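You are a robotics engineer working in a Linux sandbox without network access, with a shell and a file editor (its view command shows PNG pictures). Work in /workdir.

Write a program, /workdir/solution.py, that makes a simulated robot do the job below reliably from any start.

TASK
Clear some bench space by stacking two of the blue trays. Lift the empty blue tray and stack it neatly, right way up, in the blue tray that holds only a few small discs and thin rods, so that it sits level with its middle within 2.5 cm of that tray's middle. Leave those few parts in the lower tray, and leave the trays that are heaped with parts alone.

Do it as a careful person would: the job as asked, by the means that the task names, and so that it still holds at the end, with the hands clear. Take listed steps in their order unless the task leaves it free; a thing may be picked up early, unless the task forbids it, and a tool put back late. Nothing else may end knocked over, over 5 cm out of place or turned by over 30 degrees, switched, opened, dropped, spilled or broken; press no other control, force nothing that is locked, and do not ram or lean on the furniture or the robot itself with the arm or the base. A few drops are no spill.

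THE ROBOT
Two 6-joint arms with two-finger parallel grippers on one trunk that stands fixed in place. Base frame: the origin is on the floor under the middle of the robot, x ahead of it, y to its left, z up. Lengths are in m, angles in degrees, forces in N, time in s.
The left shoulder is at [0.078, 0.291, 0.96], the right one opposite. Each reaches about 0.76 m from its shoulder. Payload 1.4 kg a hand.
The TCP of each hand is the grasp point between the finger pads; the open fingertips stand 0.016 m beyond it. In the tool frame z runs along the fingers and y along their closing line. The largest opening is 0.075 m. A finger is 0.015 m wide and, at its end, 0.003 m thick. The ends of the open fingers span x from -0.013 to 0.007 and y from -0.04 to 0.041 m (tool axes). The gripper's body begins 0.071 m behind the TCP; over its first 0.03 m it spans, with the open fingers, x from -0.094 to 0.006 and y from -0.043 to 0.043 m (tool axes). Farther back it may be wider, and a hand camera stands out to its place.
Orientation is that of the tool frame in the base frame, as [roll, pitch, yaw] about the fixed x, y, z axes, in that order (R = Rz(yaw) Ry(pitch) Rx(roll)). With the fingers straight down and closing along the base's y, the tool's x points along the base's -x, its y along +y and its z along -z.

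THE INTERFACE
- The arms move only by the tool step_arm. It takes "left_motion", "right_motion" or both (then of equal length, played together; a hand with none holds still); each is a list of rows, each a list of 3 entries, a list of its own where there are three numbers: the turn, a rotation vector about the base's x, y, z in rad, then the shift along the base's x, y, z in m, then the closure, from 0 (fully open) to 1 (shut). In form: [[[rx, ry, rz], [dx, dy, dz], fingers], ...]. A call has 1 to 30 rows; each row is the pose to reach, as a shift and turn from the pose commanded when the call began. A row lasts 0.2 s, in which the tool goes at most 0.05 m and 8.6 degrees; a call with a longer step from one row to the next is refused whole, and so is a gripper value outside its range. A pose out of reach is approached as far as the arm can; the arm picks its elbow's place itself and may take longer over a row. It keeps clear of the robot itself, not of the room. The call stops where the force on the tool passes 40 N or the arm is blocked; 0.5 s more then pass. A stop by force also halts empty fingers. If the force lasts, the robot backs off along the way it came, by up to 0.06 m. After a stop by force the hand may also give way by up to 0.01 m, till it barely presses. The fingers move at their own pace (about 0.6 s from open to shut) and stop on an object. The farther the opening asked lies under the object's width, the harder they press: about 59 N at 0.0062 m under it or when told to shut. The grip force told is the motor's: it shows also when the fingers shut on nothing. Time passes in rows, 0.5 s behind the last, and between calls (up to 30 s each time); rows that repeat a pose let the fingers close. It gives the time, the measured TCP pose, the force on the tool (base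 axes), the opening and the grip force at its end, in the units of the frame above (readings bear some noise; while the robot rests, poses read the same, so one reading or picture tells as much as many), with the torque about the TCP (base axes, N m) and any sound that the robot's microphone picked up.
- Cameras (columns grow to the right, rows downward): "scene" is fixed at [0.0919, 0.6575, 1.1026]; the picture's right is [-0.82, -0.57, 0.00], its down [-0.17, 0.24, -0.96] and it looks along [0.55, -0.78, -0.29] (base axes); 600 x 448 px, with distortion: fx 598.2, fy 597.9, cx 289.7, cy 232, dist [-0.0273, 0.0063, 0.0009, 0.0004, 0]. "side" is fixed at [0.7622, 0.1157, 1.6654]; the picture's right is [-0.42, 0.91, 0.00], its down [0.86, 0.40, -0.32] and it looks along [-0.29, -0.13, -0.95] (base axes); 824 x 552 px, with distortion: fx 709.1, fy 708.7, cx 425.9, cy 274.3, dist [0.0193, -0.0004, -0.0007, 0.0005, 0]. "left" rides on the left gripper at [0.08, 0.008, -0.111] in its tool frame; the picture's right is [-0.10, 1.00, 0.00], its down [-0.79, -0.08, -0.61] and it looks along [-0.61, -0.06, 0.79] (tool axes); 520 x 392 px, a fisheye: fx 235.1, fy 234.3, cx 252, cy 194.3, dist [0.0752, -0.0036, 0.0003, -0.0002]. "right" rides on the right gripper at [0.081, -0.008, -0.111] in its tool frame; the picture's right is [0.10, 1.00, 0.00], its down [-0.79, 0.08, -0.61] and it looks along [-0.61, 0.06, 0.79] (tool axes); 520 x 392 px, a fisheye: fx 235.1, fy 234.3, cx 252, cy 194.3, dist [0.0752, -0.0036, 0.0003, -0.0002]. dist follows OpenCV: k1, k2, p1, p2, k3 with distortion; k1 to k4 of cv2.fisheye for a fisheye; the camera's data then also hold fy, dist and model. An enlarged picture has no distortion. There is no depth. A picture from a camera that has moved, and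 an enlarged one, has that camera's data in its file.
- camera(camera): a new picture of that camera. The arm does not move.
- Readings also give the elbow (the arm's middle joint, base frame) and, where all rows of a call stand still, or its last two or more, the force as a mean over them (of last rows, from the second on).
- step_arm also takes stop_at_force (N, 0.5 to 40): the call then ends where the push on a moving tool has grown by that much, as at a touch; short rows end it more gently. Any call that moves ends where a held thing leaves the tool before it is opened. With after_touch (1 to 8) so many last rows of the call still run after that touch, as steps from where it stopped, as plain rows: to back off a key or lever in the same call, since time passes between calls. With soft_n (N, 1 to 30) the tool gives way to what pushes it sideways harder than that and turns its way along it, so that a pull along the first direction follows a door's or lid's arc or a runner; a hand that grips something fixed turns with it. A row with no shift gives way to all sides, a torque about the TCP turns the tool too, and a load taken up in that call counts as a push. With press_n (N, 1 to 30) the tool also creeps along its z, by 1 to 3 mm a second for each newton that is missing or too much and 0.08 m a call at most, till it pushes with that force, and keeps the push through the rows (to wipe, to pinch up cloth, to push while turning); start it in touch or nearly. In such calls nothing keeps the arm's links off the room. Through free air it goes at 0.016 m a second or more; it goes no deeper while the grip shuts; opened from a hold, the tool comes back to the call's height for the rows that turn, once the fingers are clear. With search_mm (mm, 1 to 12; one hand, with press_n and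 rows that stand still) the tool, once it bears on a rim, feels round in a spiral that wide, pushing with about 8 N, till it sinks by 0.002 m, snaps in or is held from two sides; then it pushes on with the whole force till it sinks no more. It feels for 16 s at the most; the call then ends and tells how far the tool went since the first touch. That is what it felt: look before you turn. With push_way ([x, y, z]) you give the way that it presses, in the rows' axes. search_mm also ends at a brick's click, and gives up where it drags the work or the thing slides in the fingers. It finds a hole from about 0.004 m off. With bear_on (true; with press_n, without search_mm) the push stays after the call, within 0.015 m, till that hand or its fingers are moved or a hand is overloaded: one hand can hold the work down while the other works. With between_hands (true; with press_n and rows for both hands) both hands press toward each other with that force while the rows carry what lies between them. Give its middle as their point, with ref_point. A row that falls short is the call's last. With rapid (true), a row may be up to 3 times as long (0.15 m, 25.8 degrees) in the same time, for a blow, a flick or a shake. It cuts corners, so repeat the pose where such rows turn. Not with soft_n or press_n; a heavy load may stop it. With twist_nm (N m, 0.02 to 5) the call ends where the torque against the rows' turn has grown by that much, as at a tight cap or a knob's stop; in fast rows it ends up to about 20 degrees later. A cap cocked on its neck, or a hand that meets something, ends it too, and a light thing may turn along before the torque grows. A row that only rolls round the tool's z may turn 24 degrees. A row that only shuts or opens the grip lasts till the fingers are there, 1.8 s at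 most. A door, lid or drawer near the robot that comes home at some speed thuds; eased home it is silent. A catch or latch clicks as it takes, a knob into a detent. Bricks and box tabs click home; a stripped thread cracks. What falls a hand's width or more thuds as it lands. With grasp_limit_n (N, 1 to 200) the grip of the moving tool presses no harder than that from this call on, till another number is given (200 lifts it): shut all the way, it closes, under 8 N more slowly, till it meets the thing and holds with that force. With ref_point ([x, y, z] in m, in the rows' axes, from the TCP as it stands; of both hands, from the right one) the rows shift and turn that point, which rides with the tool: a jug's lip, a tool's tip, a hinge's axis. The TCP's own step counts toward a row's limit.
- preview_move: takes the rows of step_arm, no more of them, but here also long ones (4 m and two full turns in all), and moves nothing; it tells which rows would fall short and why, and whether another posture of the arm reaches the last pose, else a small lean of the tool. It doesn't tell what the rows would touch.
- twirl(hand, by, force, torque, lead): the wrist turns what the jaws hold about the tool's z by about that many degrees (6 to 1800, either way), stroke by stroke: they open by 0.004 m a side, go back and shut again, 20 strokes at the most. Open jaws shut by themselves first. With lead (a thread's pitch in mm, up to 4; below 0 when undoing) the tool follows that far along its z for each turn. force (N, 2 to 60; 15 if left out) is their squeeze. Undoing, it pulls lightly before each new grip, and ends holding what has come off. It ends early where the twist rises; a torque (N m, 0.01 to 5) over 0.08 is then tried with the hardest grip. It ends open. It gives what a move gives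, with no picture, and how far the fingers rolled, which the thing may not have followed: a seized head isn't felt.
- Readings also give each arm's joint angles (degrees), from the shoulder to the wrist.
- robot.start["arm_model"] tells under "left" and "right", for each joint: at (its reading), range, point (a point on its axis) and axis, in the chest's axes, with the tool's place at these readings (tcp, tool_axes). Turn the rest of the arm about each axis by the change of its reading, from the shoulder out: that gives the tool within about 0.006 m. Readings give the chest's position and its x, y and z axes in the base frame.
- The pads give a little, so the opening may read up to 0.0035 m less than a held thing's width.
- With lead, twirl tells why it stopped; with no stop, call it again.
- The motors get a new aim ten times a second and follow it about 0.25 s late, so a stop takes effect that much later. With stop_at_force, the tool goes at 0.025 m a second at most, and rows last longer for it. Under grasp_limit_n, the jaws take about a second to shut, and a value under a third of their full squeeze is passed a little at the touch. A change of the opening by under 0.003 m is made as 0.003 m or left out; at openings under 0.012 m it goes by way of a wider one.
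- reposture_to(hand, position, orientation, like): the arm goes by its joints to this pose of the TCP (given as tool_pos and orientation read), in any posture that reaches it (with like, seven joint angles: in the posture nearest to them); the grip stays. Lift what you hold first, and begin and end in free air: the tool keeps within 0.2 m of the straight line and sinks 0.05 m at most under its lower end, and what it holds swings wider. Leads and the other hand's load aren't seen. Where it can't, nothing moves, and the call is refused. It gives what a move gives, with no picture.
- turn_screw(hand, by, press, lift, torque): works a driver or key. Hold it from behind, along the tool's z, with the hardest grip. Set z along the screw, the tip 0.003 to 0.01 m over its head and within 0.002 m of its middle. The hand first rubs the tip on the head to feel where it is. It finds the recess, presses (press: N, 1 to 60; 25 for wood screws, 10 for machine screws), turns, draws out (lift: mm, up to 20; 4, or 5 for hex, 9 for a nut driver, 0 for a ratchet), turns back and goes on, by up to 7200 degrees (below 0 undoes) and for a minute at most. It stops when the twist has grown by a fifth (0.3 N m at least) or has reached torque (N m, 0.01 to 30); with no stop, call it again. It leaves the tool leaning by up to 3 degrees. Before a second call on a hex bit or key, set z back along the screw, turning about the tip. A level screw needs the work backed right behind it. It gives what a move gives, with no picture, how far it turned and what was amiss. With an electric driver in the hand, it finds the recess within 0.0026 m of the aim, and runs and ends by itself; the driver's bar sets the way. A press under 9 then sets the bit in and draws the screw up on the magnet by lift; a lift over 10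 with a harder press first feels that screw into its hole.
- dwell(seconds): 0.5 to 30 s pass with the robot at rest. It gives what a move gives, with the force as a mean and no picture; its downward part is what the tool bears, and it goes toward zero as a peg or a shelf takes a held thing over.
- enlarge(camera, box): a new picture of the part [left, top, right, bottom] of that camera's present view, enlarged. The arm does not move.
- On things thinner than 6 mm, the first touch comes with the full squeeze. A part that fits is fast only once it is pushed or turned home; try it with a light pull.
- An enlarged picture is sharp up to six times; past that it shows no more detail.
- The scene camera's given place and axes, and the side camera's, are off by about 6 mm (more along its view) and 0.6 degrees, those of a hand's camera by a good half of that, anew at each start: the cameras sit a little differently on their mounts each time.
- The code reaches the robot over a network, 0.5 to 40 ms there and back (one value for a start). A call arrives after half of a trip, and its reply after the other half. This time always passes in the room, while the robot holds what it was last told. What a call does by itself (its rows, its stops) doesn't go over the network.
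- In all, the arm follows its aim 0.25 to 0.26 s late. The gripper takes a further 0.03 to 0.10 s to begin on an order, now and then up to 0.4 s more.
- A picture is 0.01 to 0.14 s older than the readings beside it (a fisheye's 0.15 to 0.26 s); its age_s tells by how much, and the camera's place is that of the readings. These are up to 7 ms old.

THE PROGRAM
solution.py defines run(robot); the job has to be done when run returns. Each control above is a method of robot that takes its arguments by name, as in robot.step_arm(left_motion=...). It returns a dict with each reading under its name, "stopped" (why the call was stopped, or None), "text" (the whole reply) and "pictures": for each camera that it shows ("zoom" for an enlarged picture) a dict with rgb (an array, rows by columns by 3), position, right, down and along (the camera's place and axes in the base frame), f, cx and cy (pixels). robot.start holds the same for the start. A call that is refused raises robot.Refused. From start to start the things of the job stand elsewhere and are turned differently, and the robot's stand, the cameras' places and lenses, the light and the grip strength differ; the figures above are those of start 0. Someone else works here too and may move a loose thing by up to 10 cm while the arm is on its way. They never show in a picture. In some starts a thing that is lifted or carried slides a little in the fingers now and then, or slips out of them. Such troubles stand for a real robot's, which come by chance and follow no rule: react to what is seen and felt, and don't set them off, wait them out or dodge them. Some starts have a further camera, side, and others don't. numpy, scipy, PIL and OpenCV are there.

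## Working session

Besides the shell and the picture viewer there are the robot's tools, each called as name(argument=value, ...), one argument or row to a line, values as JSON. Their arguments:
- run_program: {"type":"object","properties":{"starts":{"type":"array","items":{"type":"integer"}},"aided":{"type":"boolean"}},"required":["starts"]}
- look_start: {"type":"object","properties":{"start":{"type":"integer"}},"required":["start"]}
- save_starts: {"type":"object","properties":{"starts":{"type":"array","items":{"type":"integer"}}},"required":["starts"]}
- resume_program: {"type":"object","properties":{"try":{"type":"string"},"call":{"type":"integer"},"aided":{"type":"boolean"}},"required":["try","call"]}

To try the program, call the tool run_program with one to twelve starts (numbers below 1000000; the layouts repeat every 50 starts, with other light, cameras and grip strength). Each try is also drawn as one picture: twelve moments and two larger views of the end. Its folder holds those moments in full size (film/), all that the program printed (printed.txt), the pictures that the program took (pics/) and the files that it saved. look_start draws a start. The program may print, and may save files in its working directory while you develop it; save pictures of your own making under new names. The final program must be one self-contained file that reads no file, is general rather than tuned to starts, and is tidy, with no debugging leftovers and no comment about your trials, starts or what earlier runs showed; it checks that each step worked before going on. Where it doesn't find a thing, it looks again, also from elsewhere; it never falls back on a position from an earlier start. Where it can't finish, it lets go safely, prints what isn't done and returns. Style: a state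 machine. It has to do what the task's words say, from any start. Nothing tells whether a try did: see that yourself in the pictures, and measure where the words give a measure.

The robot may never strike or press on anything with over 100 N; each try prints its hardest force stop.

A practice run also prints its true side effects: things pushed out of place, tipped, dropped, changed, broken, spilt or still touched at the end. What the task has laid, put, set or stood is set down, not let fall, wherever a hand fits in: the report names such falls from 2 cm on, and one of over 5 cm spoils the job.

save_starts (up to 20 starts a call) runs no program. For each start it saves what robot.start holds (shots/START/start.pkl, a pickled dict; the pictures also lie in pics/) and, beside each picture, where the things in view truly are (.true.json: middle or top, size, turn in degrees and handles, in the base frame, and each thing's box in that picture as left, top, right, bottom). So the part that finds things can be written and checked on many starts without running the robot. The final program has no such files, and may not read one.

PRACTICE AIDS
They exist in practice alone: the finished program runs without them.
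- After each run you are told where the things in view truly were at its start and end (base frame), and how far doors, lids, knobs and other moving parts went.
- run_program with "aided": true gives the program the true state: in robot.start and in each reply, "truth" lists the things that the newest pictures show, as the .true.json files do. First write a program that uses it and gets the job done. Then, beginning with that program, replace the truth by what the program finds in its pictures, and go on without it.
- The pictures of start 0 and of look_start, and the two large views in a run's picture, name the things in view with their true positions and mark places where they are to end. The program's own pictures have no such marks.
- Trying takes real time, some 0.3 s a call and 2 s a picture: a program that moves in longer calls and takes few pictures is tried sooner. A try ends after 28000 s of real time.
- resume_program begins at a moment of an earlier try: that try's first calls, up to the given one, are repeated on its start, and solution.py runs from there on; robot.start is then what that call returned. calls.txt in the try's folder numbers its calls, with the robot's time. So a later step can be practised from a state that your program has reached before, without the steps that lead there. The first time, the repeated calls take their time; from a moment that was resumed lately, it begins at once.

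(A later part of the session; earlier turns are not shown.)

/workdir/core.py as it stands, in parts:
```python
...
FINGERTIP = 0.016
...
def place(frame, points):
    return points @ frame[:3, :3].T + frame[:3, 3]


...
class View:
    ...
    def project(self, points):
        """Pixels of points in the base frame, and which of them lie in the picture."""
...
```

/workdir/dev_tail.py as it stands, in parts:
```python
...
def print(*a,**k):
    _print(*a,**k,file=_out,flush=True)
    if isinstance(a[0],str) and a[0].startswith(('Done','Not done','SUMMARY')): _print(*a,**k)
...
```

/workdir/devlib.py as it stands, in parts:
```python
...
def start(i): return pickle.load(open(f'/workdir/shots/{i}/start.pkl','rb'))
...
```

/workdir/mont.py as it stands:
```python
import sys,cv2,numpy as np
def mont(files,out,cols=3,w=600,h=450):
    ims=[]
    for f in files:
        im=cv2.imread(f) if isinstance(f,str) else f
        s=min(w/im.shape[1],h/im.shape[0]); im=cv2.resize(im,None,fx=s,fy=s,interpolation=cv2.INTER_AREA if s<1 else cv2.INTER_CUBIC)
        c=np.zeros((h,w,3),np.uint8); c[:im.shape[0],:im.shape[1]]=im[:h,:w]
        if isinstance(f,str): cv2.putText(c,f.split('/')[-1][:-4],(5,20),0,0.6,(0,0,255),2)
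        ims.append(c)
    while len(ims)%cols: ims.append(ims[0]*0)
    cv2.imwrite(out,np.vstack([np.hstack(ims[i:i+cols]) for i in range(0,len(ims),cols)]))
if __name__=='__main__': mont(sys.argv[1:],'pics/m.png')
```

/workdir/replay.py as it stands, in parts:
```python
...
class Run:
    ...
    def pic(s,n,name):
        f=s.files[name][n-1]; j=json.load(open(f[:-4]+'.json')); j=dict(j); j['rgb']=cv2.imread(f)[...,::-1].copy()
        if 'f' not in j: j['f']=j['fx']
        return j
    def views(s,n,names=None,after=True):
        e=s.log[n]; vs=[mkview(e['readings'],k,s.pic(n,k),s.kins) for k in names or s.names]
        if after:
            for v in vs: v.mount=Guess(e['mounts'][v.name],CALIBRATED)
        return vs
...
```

run_program(
  starts=[20,22,24,25],
  aided=true,
)

```text
start 20: the program ran to its end; ended at 101 s after 145 calls; force stops 0; side effects: none; picture: runs/021_start20/film.png
truly, at the start (base frame, m): spare tray middle [0.632, -0.124, 0.768], turned 135.0 degrees; kit tray middle [0.537, 0.162, 0.768], turned -56.0 degrees; insulating sleeve middle [0.504, 0.07, 0.755], turned 44.0 degrees; insulating sleeve middle [0.526, 0.085, 0.755], turned 35.0 degrees; insulating sleeve middle [0.549, 0.1, 0.755], turned 26.0 degrees; wired heater core middle [0.548, 0.189, 0.757], turned 39.0 degrees; wired heater core middle [0.577, 0.212, 0.757], turned 35.0 degrees; wired heater core middle [0.606, 0.236, 0.757], turned 31.0 degrees
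truly, at the end (base frame, m): spare tray middle [0.532, 0.174, 0.796], turned 124.0 degrees; kit tray middle [0.532, 0.174, 0.768], turned -56.0 degrees
truly, parts that move: middle left small parts cabinet drawer slides from 0 (shut) to 125 (open) mm: 0 at the start, 0 to 0 on the way, 0 at the end; bottom left small parts cabinet drawer slides from 0 (shut) to 125 (open) mm: 0 at the start, 0 to 0 on the way, 0 at the end; top left small parts cabinet drawer slides from 0 (shut) to 125 (open) mm: 0 at the start, 0 to 0 on the way, 0 at the end
Done: the empty tray sits level in the tray with the few parts.
SUMMARY SURV:2 CHOO:1 APPR:1 GRAS:1 LIFT:1 CARR:2 ALIG:2 INSE:2 RELE:1 fails 0

start 22: the program ran to its end; ended at 93 s after 123 calls; force stops 0; side effects: none; picture: runs/021_start22/film.png
truly, at the start (base frame, m): spare tray middle [0.587, -0.102, 0.768], turned 135.0 degrees; kit tray middle [0.37, 0.132, 0.768], turned -78.0 degrees; wired heater core middle [0.391, 0.153, 0.757], turned 17.0 degrees; insulating sleeve middle [0.331, 0.065, 0.755], turned 13.0 degrees; insulating sleeve middle [0.305, 0.059, 0.755], turned 22.0 degrees; insulating sleeve middle [0.358, 0.07, 0.755], turned 4.0 degrees; wired heater core middle [0.426, 0.164, 0.756], turned 13.0 degrees; wired heater core middle [0.461, 0.175, 0.756], turned 9.0 degrees
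truly, at the end (base frame, m): spare tray middle [0.365, 0.137, 0.796], turned 102.0 degrees; kit tray middle [0.364, 0.137, 0.768], turned -78.0 degrees; wired heater core middle [0.385, 0.157, 0.756], turned 17.0 degrees; wired heater core middle [0.421, 0.168, 0.756], turned 13.0 degrees; wired heater core middle [0.456, 0.179, 0.756], turned 9.0 degrees; top left small parts cabinet drawer middle [0.7, 0.482, 0.984], slid to 0.0 (shut 0.0, open 0.125)
truly, parts that move: top left small parts cabinet drawer slides from 0 (shut) to 125 (open) mm: 0 at the start, 0 to 0 on the way, 0 at the end; middle left small parts cabinet drawer slides from 0 (shut) to 125 (open) mm: 0 at the start, 0 to 0 on the way, 0 at the end; bottom left small parts cabinet drawer slides from 0 (shut) to 125 (open) mm: 0 at the start, 0 to 0 on the way, 0 at the end
Done: the empty tray sits level in the tray with the few parts.
SUMMARY SURV:3 CHOO:2 APPR:2 GRAS:2 LIFT:1 CARR:2 ALIG:1 INSE:1 RELE:1 fails 0

start 24: the program ran to its end; ended at 98 s after 128 calls; force stops 0; side effects: none; picture: runs/021_start24/film.png
truly, at the start (base frame, m): spare tray middle [0.574, -0.034, 0.768], turned 135.0 degrees; kit tray middle [0.471, 0.301, 0.768], turned 167.0 degrees; insulating sleeve middle [0.42, 0.339, 0.755], turned -111.0 degrees; insulating sleeve middle [0.426, 0.365, 0.755], turned -102.0 degrees; insulating sleeve middle [0.433, 0.392, 0.755], turned -93.0 degrees; wired heater core middle [0.48, 0.273, 0.757], turned -98.0 degrees; wired heater core middle [0.475, 0.237, 0.757], turned -102.0 degrees; wired heater core middle [0.469, 0.2, 0.757], turned -106.0 degrees; fibre wick middle [0.738, 0.454, 0.867], turned 45.0 degrees; top left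 small parts cabinet drawer middle [0.7, 0.552, 0.984], slid to 0.0 (shut 0.0, open 0.125); middle left small parts cabinet drawer middle [0.7, 0.552, 0.887], slid to 0.0 (shut 0.0, open 0.125); disc tub lid middle [0.728, 0.191, 0.798], turned -45.0 degrees; fibre wick middle [0.759, 0.475, 0.867], turned 49.0 degrees; bottom left small parts cabinet drawer middle [0.7, 0.552, 0.79], slid to 0.0 (shut 0.0, open 0.125); top second small parts cabinet drawer middle [0.768, 0.484, 0.984], slid to 0.0 (shut 0.0, open 0.125); middle second small parts cabinet drawer middle [0.768, 0.484, 0.887], slid to 0.0 (shut 0.0, open 0.125)
truly, at the end (base frame, m): spare tray middle [0.467, 0.3, 0.796], turned 167.0 degrees; kit tray middle [0.467, 0.299, 0.768], turned 167.0 degrees; insulating sleeve middle [0.417, 0.337, 0.755], turned -111.0 degrees; insulating sleeve middle [0.423, 0.364, 0.755], turned -103.0 degrees; insulating sleeve middle [0.429, 0.39, 0.755], turned -93.0 degrees; wired heater core middle [0.477, 0.271, 0.757], turned -98.0 degrees; wired heater core middle [0.471, 0.235, 0.757], turned -102.0 degrees; wired heater core middle [0.466, 0.198, 0.757], turned -106.0 degrees
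truly, parts that move: top left small parts cabinet drawer slides from 0 (shut) to 125 (open) mm: 0 at the start, 0 to 0 on the way, 0 at the end; middle left small parts cabinet drawer slides from 0 (shut) to 125 (open) mm: 0 at the start, 0 to 0 on the way, 0 at the end; bottom left small parts cabinet drawer slides from 0 (shut) to 125 (open) mm: 0 at the start, 0 to 0 on the way, 0 at the end; top second small parts cabinet drawer slides from 0 (shut) to 125 (open) mm: 0 at the start, 0 to 0 on the way, 0 at the end; middle second small parts cabinet drawer slides from 0 (shut) to 125 (open) mm: 0 at the start, 0 to 0 on the way, 0 at the end; bottom second small parts cabinet drawer slides from 0 (shut) to 125 (open) mm: 0 at the start, 0 to 0 on the way, 0 at the end
Done: the empty tray sits level in the tray with the few parts.
SUMMARY SURV:3 CHOO:2 APPR:2 GRAS:1 LIFT:1 CARR:3 ALIG:1 INSE:1 RELE:1 fails 0

start 25: the program ran to its end; ended at 253 s after 304 calls; force stops 0; side effects: none; picture: runs/021_start25/film.png
truly, at the start (base frame, m): spare tray middle [0.618, -0.117, 0.768], turned 135.0 degrees; kit tray middle [0.423, 0.062, 0.768], turned -58.0 degrees; wired heater core middle [0.436, 0.089, 0.757], turned 37.0 degrees; wired heater core middle [0.465, 0.111, 0.757], turned 33.0 degrees; insulating sleeve middle [0.387, -0.029, 0.755], turned 42.0 degrees; insulating sleeve middle [0.41, -0.014, 0.755], turned 33.0 degrees; insulating sleeve middle [0.432, 0.0, 0.755], turned 24.0 degrees; burnt silicone disc middle [0.464, 0.024, 0.756], turned 22.0 degrees; wired heater core middle [0.495, 0.133, 0.757], turned 29.0 degrees
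truly, at the end (base frame, m): spare tray middle [0.418, 0.063, 0.796], turned 121.0 degrees; kit tray middle [0.418, 0.063, 0.768], turned -58.0 degrees
Done: the empty tray sits level in the tray with the few parts.
SUMMARY SURV:6 CHOO:5 APPR:5 GRAS:5 LIFT:5 SET_:4 RELE:5 CARR:2 ALIG:1 INSE:1 fails 0
```

```bash
cd /workdir; for s in 20 22 24 25; do echo == $s; sed -n '/^INSERT/,$p' runs/021_start$s/dev.txt | cut -c1-230 | sed -e 's/ track ok//' -e 's/.*swing/swing/'; done
```

```text
== 20
INSERT t=43
  #10 0.3s S(534 155 826 y124.3 t4.9)[544 161 825 y124 t5] K(529 155 785 y124.0 t0.0)[537 162 786 y124 t0] 1.00 1.00
      before (1.0, 0.003, 0.008) corner [1. 1.] [-7.5 -5.8 -8.4] rel [-3.8 -4.2 40.5 -2.8  4.1  0.3]
  #11 0.3s S(523 158 828 y124.3 t5.4)[532 165 827 y124 t6] K(526 156 785 y123.9 t0.0)[534 162 786 y124 t0] 1.00 0.99
      before (0.6, 0.003, 0.008) corner [1. 1.] [-0.9  0.1 -7.9] rel [ 3.3  1.8 42.5 -3.3  4.3  0.5]
  #12 0.3s S(521 159 823 y124.1 t2.7)[531 165 821 y124 t3] K(523 157 785 y123.8 t0.0)[531 163 786 y124 t0] 1.00 0.99
      before (0.3, 0.003, 0.008) corner [1. 1.] [ 0.3 -0.3 -6.1] rel [ 2.5  0.3 37.2 -1.6  2.2  0.3]
  #13 0.3s S(523 158 819 y123.8 t1.3)[532 164 817 y124 t2] K(523 157 786 y123.7 t0.0)[531 163 786 y124 t0] 0.96 1.00
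      before (0.0, 0.002, 0.01) corner [1. 1.] [-0.  -0.6 -6.5] rel [ 0.8 -0.2 33.  -0.7  1.1  0. ]
  #14 1.4s S(526 157 818 y123.5 t1.1)[535 163 816 y124 t1] K(526 157 785 y123.4 t0.0)[534 163 786 y124 t0] 0.94 1.00
swing 1  grip [100.   1. -11.] z [-0.51 -0.26 -0.82] err [-0.8  2.8  0.6  0.8 -0.5 -1.8] w 0.0086 rel [-0.4 -0.5 32.2 -0.1  1.1  0.1] corners [-1.6 -2.3 -5.2 -5.9]
ALIGN t=63
  #15 0.4s S(528 149 847 y123.6 t5.2)[535 155 847 y124 t5] K(526 157 786 y123.7 t0.0)[533 163 786 y124 t0] 1.00 1.00
swing 1  grip [102.   2.  -9.] z [-0.5  -0.25 -0.83] err [-1.7  1.4 -0.8  1.1 -0.4 -1.8] w 0.0086 rel [-8.2  3.  61.3  2.6  4.5 -0.1] corners [27.1 38.7 12.2 23.8]
INSERT t=68
  #16 0.3s S(523 152 828 y123.7 t5.0)[531 157 827 y124 t5] K(526 157 785 y123.5 t0.0)[533 163 786 y124 t0] 1.00 1.00
      before (1.0, 0.003, 0.008) corner [ 1. -1.] [-5.7  7.5 -6.7] rel [-3.2  4.9 42.6  2.9  4.   0.2]
  #17 0.3s S(525 162 829 y123.0 t5.4)[533 167 829 y123 t6] K(525 159 786 y123.5 t0.0)[534 164 786 y124 t0] 1.00 1.00
      before (0.6, 0.003, 0.008) corner [ 1. -1.] [-1.8  0.  -6.3] rel [ 2.7 -1.4 43.8  3.1  4.3 -0.6]
  #18 0.3s S(526 164 821 y123.8 t2.6)[534 170 820 y124 t3] K(527 163 785 y123.8 t0.0)[535 169 786 y124 t0] 0.94 1.00
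      before (0.3, 0.003, 0.008) corner [ 1. -1.] [-0.2  1.4 -6.9] rel [ 1.2  0.3 36.   1.5  2.2  0.1]
  #19 1.4s S(525 164 818 y123.9 t1.3)[533 170 817 y124 t1] K(527 164 785 y123.9 t0.0)[535 170 786 y124 t0] 0.96 1.00
      before (0.0, 0.002, 0.01) corner [ 1. -1.] [ 0.8  2.4 -6.6] rel [ 1.1  1.6 32.9  1.1  0.6  0. ]
  #20 0.3s S(526 163 815 y124.2 t0.5)[535 170 814 y124 t0] K(528 163 785 y123.9 t0.0)[535 170 786 y124 t0] 0.97 1.00
swing 1  grip [100.   1. -11.] z [-0.51 -0.26 -0.82] err [-0.5  2.  -0.8  0.8 -0.6 -1.6] w 0.0086 rel [ 0.   1.3 30.2  0.4 -0.3  0.3] corners [-7.3 -5.5 -6.2 -4.4]
RELEASE t=90
SURVEY t=96
  #21 0.3s S(524 167 816 y123.7 t0.6)[532 174 814 y124 t0] K(525 168 785 y123.7 t0.0)[532 174 786 y124 t0] 1.00 1.00
Done: the empty tray sits level in the tray with the few parts.
SUMMARY SURV:2 CHOO:1 APPR:1 GRAS:1 LIFT:1 CARR:2 ALIG:2 INSE:2 RELE:1 fails 0
== 22
INSERT t=63
  #13 0.4s S(376 120 828 y101.5 t5.1)[376 129 827 y102 t5] K(371 123 786 y101.8 t0.0)[370 132 786 y102 t0] 0.96 1.00
      before (1.0, 0.003, 0.008) corner [1. 1.] [-6.5 -7.3 -7.5] rel [-4.2 -4.4 42.  -3.1  4.  -0.3]
  #14 0.4s S(367 128 829 y102.2 t5.4)[367 138 829 y102 t6] K(368 124 786 y101.7 t0.0)[367 134 786 y102 t0] 0.97 1.00
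      before (0.6, 0.003, 0.008) corner [1. 1.] [-0.5 -1.4 -7.2] rel [ 3.9  0.3 43.2 -3.2  4.4  0.5]
  #15 0.4s S(366 127 822 y102.1 t2.6)[365 138 822 y102 t3] K(366 125 786 y101.7 t0.0)[364 135 786 y102 t0] 0.99 1.00
      before (0.3, 0.003, 0.008) corner [1. 1.] [-0.5 -1.  -6.8] rel [ 1.9 -0.6 36.1 -1.5  2.1  0.4]
  #16 0.4s S(367 126 818 y101.9 t1.2)[365 137 818 y102 t1] K(366 125 786 y101.6 t0.0)[364 135 786 y102 t0] 0.99 1.00
      before (0.0, 0.002, 0.01) corner [1. 1.] [-0.1 -1.2 -6.9] rel [ 1.  -1.  32.4 -1.   0.6  0.3]
  #17 0.3s S(367 124 815 y101.5 t0.3)[365 135 815 y102 t0] K(367 125 786 y101.6 t0.0)[365 135 786 y102 t0] 0.99 1.00
swing 1  grip [102.   6.  -4.] z [-0.5  -0.25 -0.83] err [ 1.9 -8.2  1.   0.4  5.2  1.8] w 0.0087 rel [-0.7 -0.5 29.   0.   0.3 -0.1] corners [-6.5 -6.5 -7.5 -7.5]
RELEASE t=82
SURVEY t=89
  #18 0.6s S(365 129 812 y101.7 t0.5)[365 137 814 y102 t1] K(366 124 787 y101.6 t0.0)[364 137 786 y102 t0] 0.99 0.99
Done: the empty tray sits level in the tray with the few parts.
SUMMARY SURV:3 CHOO:2 APPR:2 GRAS:2 LIFT:1 CARR:2 ALIG:1 INSE:1 RELE:1 fails 0
== 24
INSERT t=64
  #14 1.4s S(489 294 828 y166.6 t5.0)[478 306 829 y167 t5] K(483 290 786 y166.3 t0.0)[471 301 786 y167 t0] 0.95 0.99
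      before (1.0, 0.003, 0.008) corner [1. 1.] [-8.7 -7.5 -6.6] rel [-4.8 -6.  42.6 -2.8  4.1  0.3]
  #15 0.4s S(477 289 830 y167.0 t5.9)[467 300 831 y167 t6] K(480 290 785 y167.3 t0.0)[470 301 786 y167 t0] 0.95 0.99
      before (0.6, 0.003, 0.008) corner [1. 1.] [-0.6 -1.3 -7.3] rel [ 2.5  1.8 44.4 -3.5  4.7 -0.2]
  #16 0.3s S(478 288 822 y166.7 t2.9)[466 299 822 y167 t3] K(479 288 785 y166.8 t0.0)[468 300 786 y166 t0] 0.99 0.99
      before (0.3, 0.003, 0.008) corner [1. 1.] [-0.4 -0.9 -7.1] rel [ 1.3  0.1 36.3 -1.4  2.5 -0. ]
  #17 0.3s S(478 288 817 y166.9 t1.4)[467 300 818 y167 t1] K(479 288 785 y166.5 t0.0)[468 299 786 y166 t0] 0.99 1.00
      before (0.0, 0.002, 0.01) corner [1. 1.] [-1.  -0.5 -7.9] rel [ 0.6 -0.5 31.8 -0.8  1.2  0.4]
  #18 0.3s S(481 288 814 y166.7 t0.9)[469 300 814 y167 t1] K(479 288 785 y166.5 t0.0)[468 299 786 y167 t0] 0.99 1.00
swing 4  grip [104.  -2. -14.] z [-0.49  0.06 -0.87] err [ 6.6  0.5  5.8 -1.1 -2.9  6.6] w 0.0079 rel [-1.6 -0.8 28.5 -0.4  0.8  0.2] corners [-5.3 -6.9 -8.1 -9.7]
RELEASE t=85
SURVEY t=92
  #19 0.5s S(479 288 814 y166.4 t0.9)[467 300 814 y167 t1] K(477 289 785 y166.4 t0.0)[467 299 786 y167 t0] 0.99 1.00
Done: the empty tray sits level in the tray with the few parts.
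SUMMARY SURV:3 CHOO:2 APPR:2 GRAS:1 LIFT:1 CARR:3 ALIG:1 INSE:1 RELE:1 fails 0
== 25
INSERT t=220
  #38 0.3s S(425 65 826 y122.2 t4.8)[429 62 825 y122 t5] K(419 65 785 y122.2 t0.0)[423 62 786 y122 t0] 0.96 0.98
      before (1.0, 0.003, 0.008) corner [1. 1.] [-6.3 -6.9 -8.4] rel [-3.4 -4.7 40.7 -3.   3.8  0. ]
  #39 0.3s S(414 70 829 y122.7 t5.4)[418 67 828 y122 t6] K(416 66 785 y121.9 t0.0)[420 63 786 y122 t0] 0.93 0.98
      before (0.6, 0.003, 0.008) corner [1. 1.] [-0.5 -1.4 -6.7] rel [ 4.5 -0.2 43.7 -3.3  4.3  0.8]
  #40 0.3s S(414 69 821 y122.2 t3.0)[418 67 821 y122 t3] K(414 66 785 y121.8 t0.0)[418 63 786 y122 t0] 1.00 0.99
      before (0.3, 0.003, 0.008) corner [1. 1.] [-0.2 -2.2 -7.6] rel [ 2.3 -1.5 36.6 -2.   2.2  0.4]
  #41 0.3s S(414 67 817 y122.1 t1.3)[418 64 817 y122 t2] K(413 66 785 y121.7 t0.0)[417 63 786 y122 t0] 0.99 0.97
      before (0.0, 0.002, 0.01) corner [1. 1.] [-1.4 -0.8 -7.4] rel [ 0.2 -0.9 32.2 -0.8  1.   0.4]
  #42 0.3s S(415 65 815 y121.8 t1.1)[418 63 814 y121 t1] K(414 66 785 y121.7 t0.0)[418 63 786 y122 t0] 0.99 0.97
swing 18  grip [101.  -5.  -5.] z [-0.76 -0.   -0.65] err [ 2.7 -0.6 -3.   2.  -2.6 -0. ] w 0.0083 rel [-1.2 -0.8 29.9 -0.1  1.1  0.1] corners [-4.  -4.5 -7.7 -8.2]
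RELEASE t=241
SURVEY t=248
  #43 0.3s S(415 65 815 y121.8 t1.3)[418 63 814 y121 t1] K(414 66 785 y121.9 t0.0)[418 63 786 y122 t0] 1.00 0.99
Done: the empty tray sits level in the tray with the few parts.
SUMMARY SURV:6 CHOO:5 APPR:5 GRAS:5 LIFT:5 SET_:4 RELE:5 CARR:2 ALIG:1 INSE:1 fails 0
```

```bash
cd /workdir; sed -n '1,/^INSERT/p' runs/021_start25/dev.txt | cut -c1-200 | sed -e 's/ track ok//' -e 's/ K(.*\] / /'
```

```text
SURVEY t=0
  #1 identify ok 1.5s S(615 -111 787 y135.4 t0.0)[618 -117 786 y135 t0] 1.00 1.00
CHOOSE t=7
    left swing 0  grip [100.   0.  -7.] z [-0.53  0.   -0.85] err [ 2.5 -2.2  1.7  2.1 -2.6 -0.2] w 0.0326
APPROACH t=7
  #2 0.4s S(614 -112 786 y135.3 t0.2)[618 -117 786 y135 t0] 0.99 0.98
GRASP t=15
  #3 0.3s S(615 -112 786 y135.2 t0.3)[618 -117 786 y135 t0] 1.00 1.00
  #4 0.3s S(616 -113 787 y135.2 t0.1)[618 -117 786 y135 t0] 1.00 0.98
  #5 0.4s S(616 -113 786 y135.0 t0.2)[618 -117 786 y135 t0] 0.99 0.98
    left swing 0  grip [100.   0.  -7.] z [-0.53  0.   -0.85] err [-2.4 -0.5 -6.3  1.4 -2.5  0.1] w 0.0094
LIFT t=28
  #6 2.1s S(609 -112 819 y133.8 t21.1)[609 -111 818 y134 t21] 0.95 1.00
    left swing 20  grip [99. -3. -5.] z [-0.79 -0.   -0.61] err [-0.7 -0.4 -6.4  0.8 -1.8 -0.5] w 0.0079
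SET_ASIDE t=32
RELEASE t=37
SURVEY t=44
  #7 0.4s S(616 -117 787 y133.4 t0.2)[619 -123 786 y133 t0] 1.00 1.00
CHOOSE t=50
    left swing 0  grip [100.   0.  -7.] z [-0.53  0.   -0.85] err [ 2.9 -2.7  1.6  1.8 -2.6 -0.2] w 0.0331
APPROACH t=50
  #8 0.3s S(616 -117 787 y133.4 t0.2)[619 -123 786 y133 t0] 1.00 0.98
GRASP t=57
  #9 0.4s S(616 -117 787 y133.3 t0.3)[619 -123 786 y133 t0] 1.00 1.00
  #10 0.3s S(616 -117 787 y133.3 t0.2)[619 -123 786 y133 t0] 1.00 0.97
  #11 0.3s S(617 -117 787 y133.1 t0.2)[619 -123 786 y133 t0] 0.99 0.97
    left swing 0  grip [100.   0.  -7.] z [-0.53  0.   -0.85] err [-2.1  0.3 -8.5  1.  -2.8  0.3] w 0.0094
LIFT t=67
  #12 2.8s S(615 -123 828 y131.9 t26.2)[617 -121 824 y132 t26] 0.94 1.00
    left swing 28  grip [104.  -6.  -1.] z [-0.87 -0.01 -0.5 ] err [ 0.5 -0.4 -4.9  0.9 -1.9 -0.1] w 0.005
SET_ASIDE t=71
    STOPPED stopped in row 6 (left hand): the held thing left the tool; the commanded pose is now the measured one
RELEASE t=75
SURVEY t=82
  #13 0.4s S(621 -126 787 y131.8 t0.2)[625 -133 786 y132 t0] 1.00 1.00
CHOOSE t=87
    left swing 0  grip [100.   0.  -7.] z [-0.53  0.   -0.85] err [ 2.8 -2.1  1.6  1.8 -2.6 -0.2] w 0.0331
APPROACH t=87
  #14 0.4s S(622 -127 787 y131.9 t0.3)[625 -133 786 y132 t0] 1.00 0.99
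GRASP t=94
  #15 0.4s S(622 -127 787 y131.7 t0.3)[625 -133 786 y132 t0] 1.00 1.00
  #16 0.3s S(622 -127 787 y131.8 t0.2)[625 -133 786 y132 t0] 1.00 0.97
  #17 0.4s S(622 -127 787 y131.7 t0.3)[625 -133 786 y132 t0] 0.99 0.97
    left swing 0  grip [100.   0.  -7.] z [-0.53  0.   -0.85] err [-0.7  1.6 -9.4  0.9 -2.8  0.1] w 0.0092
LIFT t=105
  #18 2.7s S(615 -131 828 y131.1 t25.8)[618 -130 824 y131 t26] 0.96 1.00
  #19 0.6s S(616 -133 853 y131.1 t5.9)[619 -139 852 y131 t6] 0.94 0.99
  #20 0.3s S(616 -132 862 y131.2 t0.3)[620 -140 861 y131 t0] 0.90 0.99
    left swing 33  grip [98. -8. -6.] z [-0.91 -0.01 -0.42] err [ 2.6 -1.3 -1.8  1.1 -2.1  0.7] w 0.0068
CARRY t=120
    STOPPED stopped in row 1 (left hand): the held thing left the tool; the commanded pose is now the measured one
    left swing 33  grip [98. -8. -6.] z [-0.91 -0.01 -0.42] err [ 2.6 -1.3 -1.8  1.1 -2.1  0.7] w 0.0
SET_ASIDE t=123
RELEASE t=123
SURVEY t=129
  #21 2.7s S(518 -40 812 y125.1 t16.6)[520 -40 813 y125 t17] 0.99 1.00
CHOOSE t=135
    left swing 0  grip [100.   0.  -7.] z [-0.53  0.   -0.85] err [ 3.8 -1.1  1.5  1.9 -2.5 -0.5] w 0.0331
APPROACH t=135
  #22 0.4s S(519 -40 812 y124.9 t16.5)[520 -40 813 y125 t17] 0.99 1.00
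GRASP t=143
  #23 0.4s S(518 -40 813 y124.9 t16.6)[520 -40 813 y125 t17] 0.98 1.00
  #24 0.4s S(519 -40 812 y124.9 t16.8)[520 -40 813 y125 t17] 0.98 1.00
  #25 0.4s S(519 -40 812 y124.9 t16.8)[520 -40 813 y125 t17] 0.98 1.00
    left swing 0  grip [100.   0.  -7.] z [-0.53  0.   -0.85] err [-0.1  1.  -9.6  1.4 -2.3 -0.6] w 0.0094
LIFT t=157
  #26 0.4s S(512 -39 832 y123.8 t16.0)[511 -40 833 y123 t16] 0.99 1.00
  #27 2.7s S(511 -48 824 y123.1 t24.7)[513 -45 823 y123 t26] 0.98 0.90
  #28 0.8s S(510 -34 813 y123.9 t20.6)[508 -37 820 y123 t23] 0.97 0.99
    left swing 63  grip [109.  -1.   3.] z [-1.   -0.01  0.09] err [ 1.5 -0.5 -2.7  0.6 -2.5 -0.2] w 0.0029
SET_ASIDE t=172
    STOPPED stopped in row 19 (left hand): the held thing left the tool; the commanded pose is now the measured one
RELEASE t=177
SURVEY t=184
  #29 0.4s S(520 -55 810 y124.9 t14.7)[522 -56 810 y125 t15] 0.99 1.00
CHOOSE t=188
    left swing 0  grip [100.   0.  -7.] z [-0.53  0.   -0.85] err [ 3.6 -0.6  1.5  2.  -2.4 -0.3] w 0.0331
APPROACH t=188
  #30 0.4s S(520 -55 810 y124.8 t14.7)[522 -56 810 y125 t15] 0.99 1.00
GRASP t=195
  #31 0.3s S(520 -55 810 y124.8 t14.9)[522 -56 810 y125 t15] 0.99 1.00
  #32 0.4s S(520 -55 810 y124.8 t15.0)[522 -56 810 y125 t15] 0.99 1.00
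  #33 0.4s S(520 -55 810 y124.8 t15.1)[522 -56 810 y125 t15] 0.99 1.00
    left swing 0  grip [100.   0.  -7.] z [-0.53  0.   -0.85] err [  0.9   1.3 -10.1   1.2  -2.3  -0.5] w 0.0092
LIFT t=206
  #34 0.5s S(507 -55 828 y123.4 t18.1)[510 -54 826 y123 t18] 0.97 0.99
  #35 0.3s S(509 -56 862 y123.6 t1.1)[513 -61 861 y123 t1] 0.93 1.00
    left swing 18  grip [99. -5. -7.] z [-0.77 -0.01 -0.64] err [ 1.2 -0.2 -5.   1.2 -2.4 -0.4] w 0.0083
CARRY t=213
  #36 0.3s S(421 62 863 y122.3 t0.9)[424 60 863 y122 t1] 0.98 0.94
    left swing 18  grip [101.  -4.  -5.] z [-0.77 -0.01 -0.64] err [ 1.8 -1.4 -4.4  2.  -2.6 -0.5] w 0.0083
ALIGN t=218
  #37 0.3s S(425 65 848 y122.1 t4.7)[429 62 848 y122 t5] 0.94 0.98
    left swing 18  grip [98. -9. -7.] z [-0.77 -0.01 -0.64] err [ 7.3 -2.  -4.5  1.9 -2.8 -0.2] w 0.0083 rel [-4.2 -4.8 63.1 -3.   3.6 -0.2] corners [40.  26.4 27.9 14.3]
INSERT t=220
```

View /workdir/runs/021_start25/film.png

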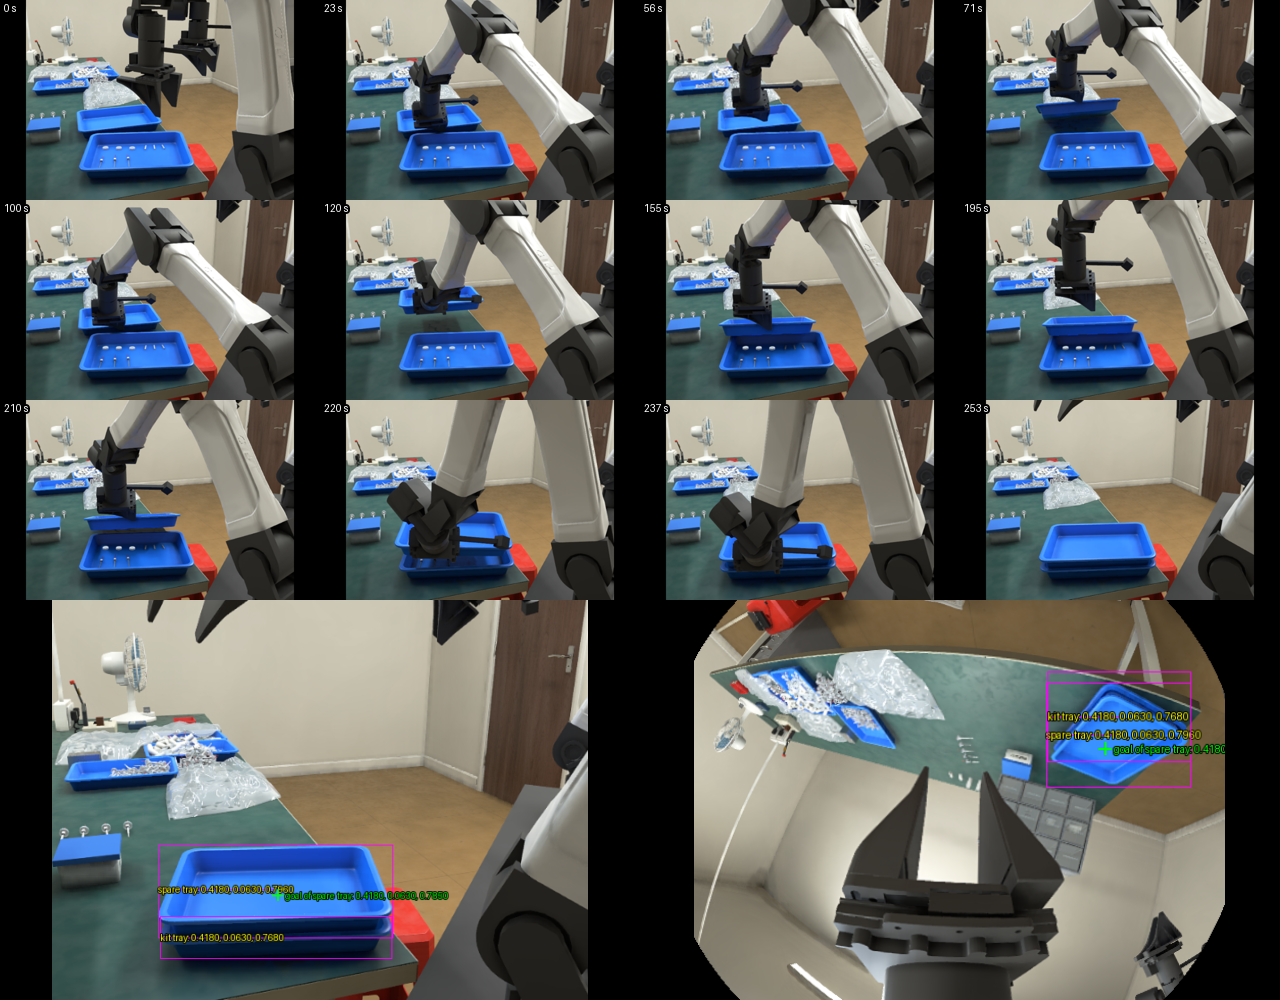

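```bash
cd /workdir; cat replay.py; cat > t13.py <<'E'
import glob,pickle,re,os,numpy as np
for d in sorted(glob.glob('runs/01[0-9]*')+glob.glob('runs/02*')):
    if not os.path.exists(d+'/log.pkl') or not os.path.exists(d+'/dev.txt'): continue
    L=pickle.load(open(d+'/log.pkl','rb'))['log']
    txt=open(d+'/dev.txt').read()
    out=[]
    for m in re.finditer(r'(left|right) swing \d+.* w ([\d.]+)\nLIFT.*\n  #(\d+) .* t([\d.]+)\)\[.*?\n|(left|right) .* w ([\d.]+)\nLIFT.*\n  #(\d+) .*? t([\d.]+)\)',txt):
        h,w,n,t=[g for g in m.groups() if g]
        e=[e for e in L if e['n']==int(n)][0]
        t=re.search(r'#%s .*?S\(.*? t([\d.]+)\)'%n,txt).group(1)
        out.append('%s w%.1f>%.1f F%.0f tilt%s'%(h[0],float(w)*1000,e['readings'][h+'_gripper_width']*1000,e['readings'][h+'_gripper_force'],t))
    print(d[5:],' | '.join(out))
E
python t13.py
```

```text
from devlib import *
from mont import mont
class Run:
    def __init__(s,d):
        s.d=d if '/' in d else 'runs/'+d
        L=pickle.load(open(s.d+'/log.pkl','rb')); s.log={e['n']:e for e in L['log']}; s.start=L['start']
        s.names=list(L['log'][0]['mounts'])
        s.files={n:[f for f in sorted(glob.glob(f'{s.d}/pics/*_{n}.png'),key=lambda f:int(os.path.basename(f).split('_')[0])) if not os.path.basename(f).startswith('000_')] for n in s.names}
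        s.kins={h:Kinematics(s.start,h) for h in HANDS}
    def pic(s,n,name):
        f=s.files[name][n-1]; j=json.load(open(f[:-4]+'.json')); j=dict(j); j['rgb']=cv2.imread(f)[...,::-1].copy()
        if 'f' not in j: j['f']=j['fx']
        return j
    def views(s,n,names=None,after=True):
        e=s.log[n]; vs=[mkview(e['readings'],k,s.pic(n,k),s.kins) for k in names or s.names]
        if after:
            for v in vs: v.mount=Guess(e['mounts'][v.name],CALIBRATED)
        return vs
    def rig(s,n,names=None):
        e=s.log[n]; r=Rig.__new__(Rig); r.readings=dict(e['readings'],arm_model=s.start['arm_model'])
        r.arms={h:Arm(r,h) for h in HANDS}; r.cameras=names or s.names
        for h in HANDS: r.arms[h].error=e['old_errors'][h]
        r.mounts={k:(a,Guess(b,c)) for k,(a,b,c) in e['old_mounts'].items()}
        class Rob:
            n=None
            def dwell(_,seconds): return s.log[_.n]['readings']
            def camera(_,camera): return {'pictures':{camera:s.pic(_.n,camera)}}
        r.robot=Rob(); r.robot.n=n
        return r
def crop(view,im,T,scale,pad=25):
    px,ok=view.project(place(T,RIM_POINTS))
    if not ok.any(): return im
    lo=np.maximum((px[ok].min(0)-pad)*scale,0).astype(int); hi=((px[ok].max(0)+pad)*scale).astype(int)
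    return im[lo[1]:hi[1],lo[0]:hi[0]]
if __name__=='__main__':
    ims=[]
    for a in sys.argv[1:]:
        d,n=a.split(':'); R=Run(d); n=int(n); e=R.log[n]
        for v in R.views(n): ims.append(crop(v,draw(v,[e['spare'],e['kit']],3),e['kit'],3,20))
    mont(ims,'pics/m.png',cols=len(R.names),w=480,h=360)
010_start0 r w8.1>8.1 F59 tilt0.2
010_start1 r w8.7>8.7 F60 tilt1.3
010_start13 r w8.8>9.0 F56 tilt9.3
011_start10 r w8.3>8.3 F59 tilt1.0
011_start11 r w8.6>8.4 F55 tilt2.1
011_start15 l w8.4>8.7 F50 tilt8.5
011_start16 l w8.3>8.3 F60 tilt0.7
011_start2 l w8.1>8.1 F58 tilt1.5
011_start7 l w8.7>8.7 F57 tilt3.5
018_start12 r w8.4>8.4 F57 tilt1.0
018_start13 r w8.5>8.5 F56 tilt0.5
018_start15 l w8.4>8.7 F50 tilt3.6
018_start17 l w8.3>8.3 F56 tilt0.8
018_start19 r w8.4>8.7 F52 tilt13.5 | r w8.7>8.4 F52 tilt2.4
018_start9 l w8.6>8.6 F55 tilt3.5
019_start1 r w8.7>8.7 F60 tilt1.6
019_start15 l w8.4>8.1 F50 tilt0.7
019_start19 r w8.4>8.7 F52 tilt8.8 | r w8.4>8.7 F52 tilt3.2
019_start9 l w8.8>8.3 F55 tilt19.6 | l w8.6>8.6 F55 tilt3.6
020_start14 l w8.6>8.6 F51 tilt2.6
020_start19 r w8.4>8.1 F52 tilt0.4
020_start20 l w8.6>8.6 F56 tilt1.1
020_start21 r w8.3>8.3 F60 tilt0.9
020_start22 l w8.3>8.1 F52 tilt1.1
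020_start23 l w8.6>8.6 F55 tilt3.0
021_start20 l w8.6>8.6 F56 tilt0.6
021_start22 l w8.7>8.7 F52 tilt0.5
021_start24 l w8.6>8.4 F58 tilt2.2
021_start25 l w9.4>7.9 F55 tilt21.1 | l w9.4>5.0 F55 tilt26.2 | l w9.2>7.2 F55 tilt25.8 | l w9.4>8.5 F55 tilt16.0 | l w9.2>8.3 F55 tilt18.1
```

```bash
cd /workdir; cat > t14.py <<'E'
from replay import *
ims=[]
for a in sys.argv[1:]:
    d,n,h=a.split(':'); R=Run(d); n=int(n); e=R.log[n]
    v=R.views(n,[h])[0]
    S=4
    im=cv2.resize(v.picture['rgb'],None,fx=S,fy=S,interpolation=cv2.INTER_CUBIC)
    im=(255*(im/255.)**0.6).astype(np.uint8)
    w=e['readings'][h+'_gripper_width']
    for s in (1,-1):
        pts=np.array([[x,s*w/2,FINGERTIP] for x in (-0.013,0.007)]+[[0.007,s*w/2,z] for z in (0,-0.02,-0.04)])
        px,_=v.project(place(v.mount.pose,pts))
        for p in px: cv2.circle(im,tuple(((p+.5)*S).astype(int)),3,(255,0,0),-1)
    c=v.project(place(v.mount.pose,np.array([[0,0,0.]])))[0][0]
    x0,y0=int(252*S-330),int(194*S-180)
    im=im[y0:y0+560,x0:x0+660].copy(); cv2.putText(im,a+' w%.1f'%(w*1000),(5,20),0,0.6,(255,255,0),2); ims.append(im)
mont(ims,'pics/m.png',cols=3,w=520,h=440)
E
python t14.py 021_start25:5:left 021_start25:6:left 021_start25:4:left 021_start20:5:left 021_start20:6:left 021_start20:4:left
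```

```text
(no output)
```

View /workdir/pics/m.png

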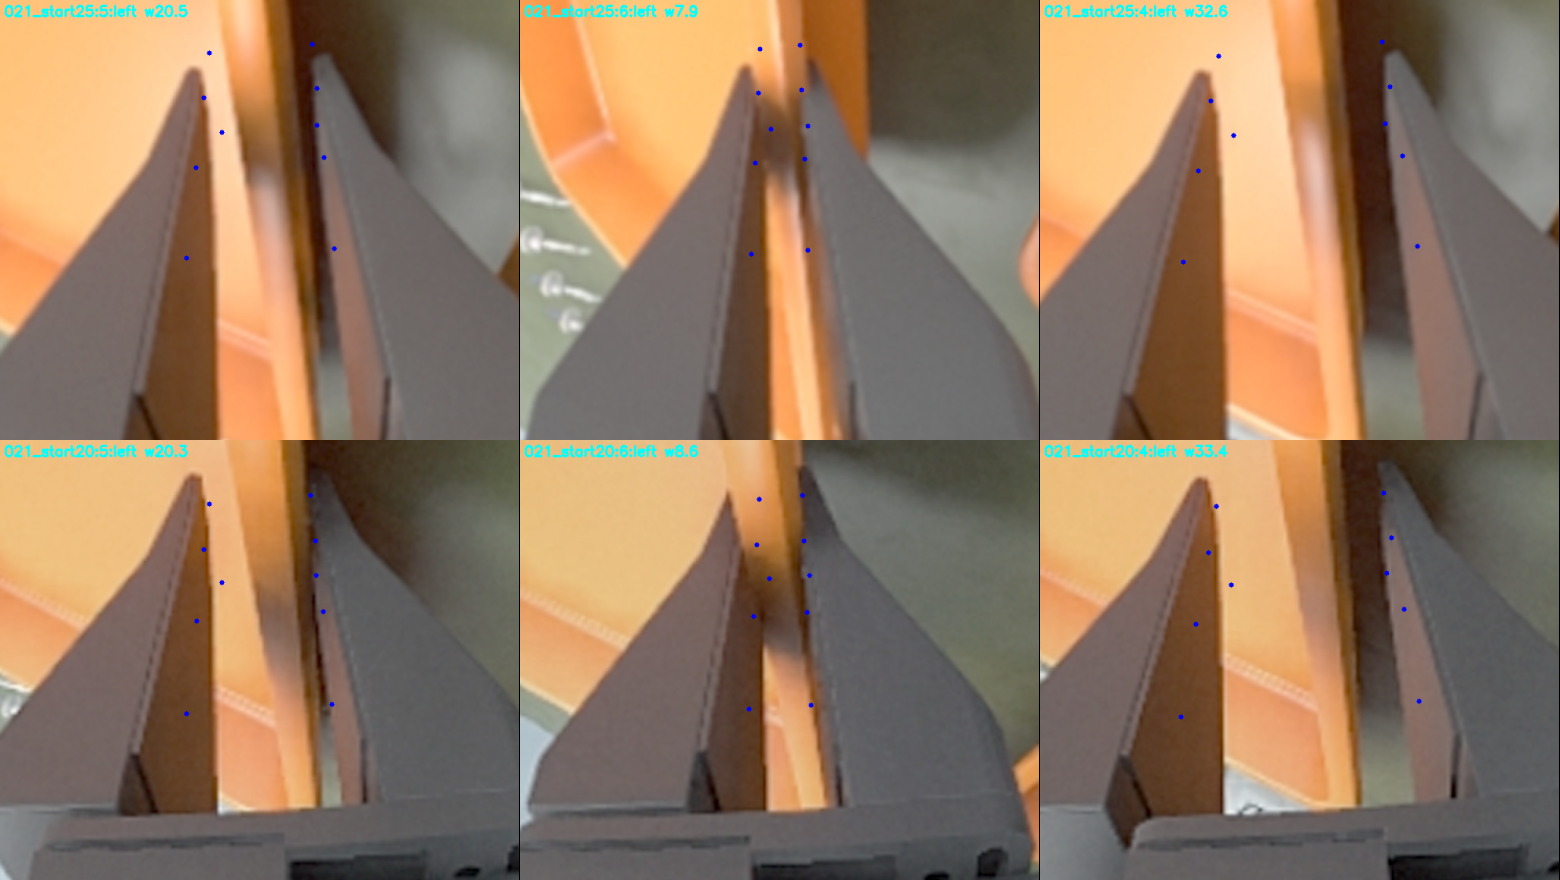

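```bash
cd /workdir; cat devlib.py mont.py; ls shots | wc -l; cat > t15.py <<'E'
from replay import *
ims=[]
for a in sys.argv[1:]:
    d,n,h=a.split(':'); R=Run(d); n=int(n)
    im=R.pic(n,h)['rgb'][...,::-1]; im=(255*(im/255.)**0.7).astype(np.uint8)
    ims.append(im[110:,60:460].copy())
mont(ims,'pics/m.png',cols=3,w=520,h=366)
E
python t15.py 021_start25:1:left 021_start25:2:left 021_start25:3:left 020_start21:1:right 020_start21:2:right 020_start21:3:right
```

```text
import pickle, json, glob, numpy as np, cv2, sys, time, types, os
np.set_printoptions(precision=3,suppress=True,linewidth=200)
def build():
    src=''.join(open(f).read() for f in sorted(glob.glob('/workdir/src/*.py')))
    open('/workdir/core.py','w').write(src)
build()
import core
from core import *
def truth(i):
    T={}
    for f in glob.glob(f'/workdir/shots/{i}/pics/*.true.json'):
        for t in json.load(open(f))['things']: T[t['name']]=t
    return [level_pose(*T[n]['centre'][:2],np.radians(T[n]['yaw'])) for n in ('spare tray','kit tray')]
def start(i): return pickle.load(open(f'/workdir/shots/{i}/start.pkl','rb'))
def draw(view,trays,scale=1.0):
    im=cv2.resize(view.picture['rgb'][...,::-1].copy(),None,fx=scale,fy=scale,interpolation=cv2.INTER_CUBIC)
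    for k,t in enumerate(trays):
        others=[o for j,o in enumerate(trays) if j!=k]
        px,ok=view.project(place(t,RIM_POINTS))
        for p in px[ok]: cv2.circle(im,tuple(np.int32((p+.5)*scale)),0,(255,255,255),-1)
        e=RimEdges(view,t,others,0.003); loc=e._visible(t,others)[0]
        if not len(loc): continue
        for p in view.project(place(t,loc))[0]: cv2.circle(im,tuple(np.int32((p+.5)*scale)),1,(0,0,255),-1)
        good=np.abs(e.misses)<2.5
        if good.any():
            for p in view.project(place(t,e.local[good]))[0]: cv2.circle(im,tuple(np.int32((p+.5)*scale)),1,[(0,255,255),(0,255,0),(255,0,255)][k%3],-1)
    return im
def fmt(g): return np.r_[g[:3]*1000,np.degrees(g[3:])].round(1)
def mkview(s,n,pic=None,kins=None):
    kins=kins or {h:Kinematics(s,h) for h in HANDS}
    bl=sum([kins[h].blockers(s) for h in HANDS],[])
    pic=pic or s['pictures'][n]
    m=tool_pose(s,n) if n in HANDS else pose(origin=pic['position'])
    return View(n,pic,m,Guess(m,HAND_CAMERA if n in HANDS else FIXED_CAMERA),bl)
import sys,cv2,numpy as np
def mont(files,out,cols=3,w=600,h=450):
    ims=[]
    for f in files:
        im=cv2.imread(f) if isinstance(f,str) else f
        s=min(w/im.shape[1],h/im.shape[0]); im=cv2.resize(im,None,fx=s,fy=s,interpolation=cv2.INTER_AREA if s<1 else cv2.INTER_CUBIC)
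        c=np.zeros((h,w,3),np.uint8); c[:im.shape[0],:im.shape[1]]=im[:h,:w]
        if isinstance(f,str): cv2.putText(c,f.split('/')[-1][:-4],(5,20),0,0.6,(0,0,255),2)
        ims.append(c)
    while len(ims)%cols: ims.append(ims[0]*0)
    cv2.imwrite(out,np.vstack([np.hstack(ims[i:i+cols]) for i in range(0,len(ims),cols)]))
if __name__=='__main__': mont(sys.argv[1:],'pics/m.png')
30
```

View /workdir/pics/m.png

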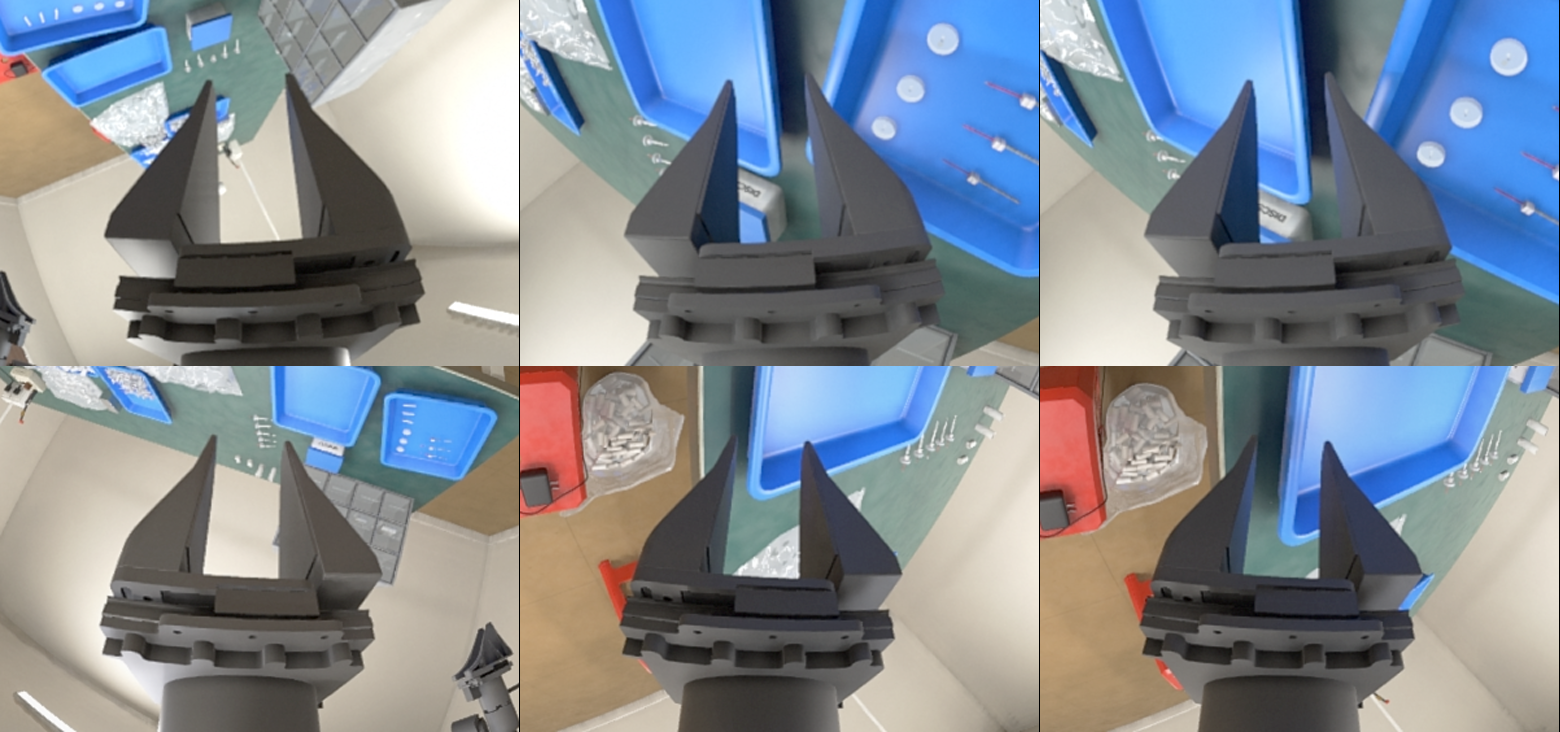

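```bash
cd /workdir; cat > t16.py <<'E'
from replay import *
R=Run('020_start21'); im=R.pic(1,'right')['rgb'][...,::-1]; im=(255*(im/255.)**0.6).astype(np.uint8)
def big(im,x0,y0,x1,y1,S):
    b=cv2.resize(im[y0:y1,x0:x1],None,fx=S,fy=S,interpolation=cv2.INTER_CUBIC)
    for x in range((x0//20+1)*20,x1,20): cv2.line(b,(int((x-x0+.5)*S),0),(int((x-x0+.5)*S),8),(0,0,255)); cv2.putText(b,str(x),(int((x-x0)*S)-12,22),0,0.4,(0,0,255))
    for y in range((y0//20+1)*20,y1,20): cv2.line(b,(0,int((y-y0+.5)*S)),(8,int((y-y0+.5)*S)),(0,0,255)); cv2.putText(b,str(y),(10,int((y-y0)*S)+6),0,0.4,(0,0,255))
    for x in range((x0//20+1)*20,x1,20):
        for y in range((y0//20+1)*20,y1,20): cv2.circle(b,(int((x-x0+.5)*S),int((y-y0+.5)*S)),1,(0,0,255),-1)
    return b
a=big(im,130,150,370,310,5)
s=start(21)['pictures']['right']['rgb'][...,::-1]; s=(255*(s/255.)**0.6).astype(np.uint8)
b=big(s,100,150,400,310,4)
cv2.imwrite('pics/m.png',np.vstack([a,b]))
E
python t16.py
```

```text
(no output)
```

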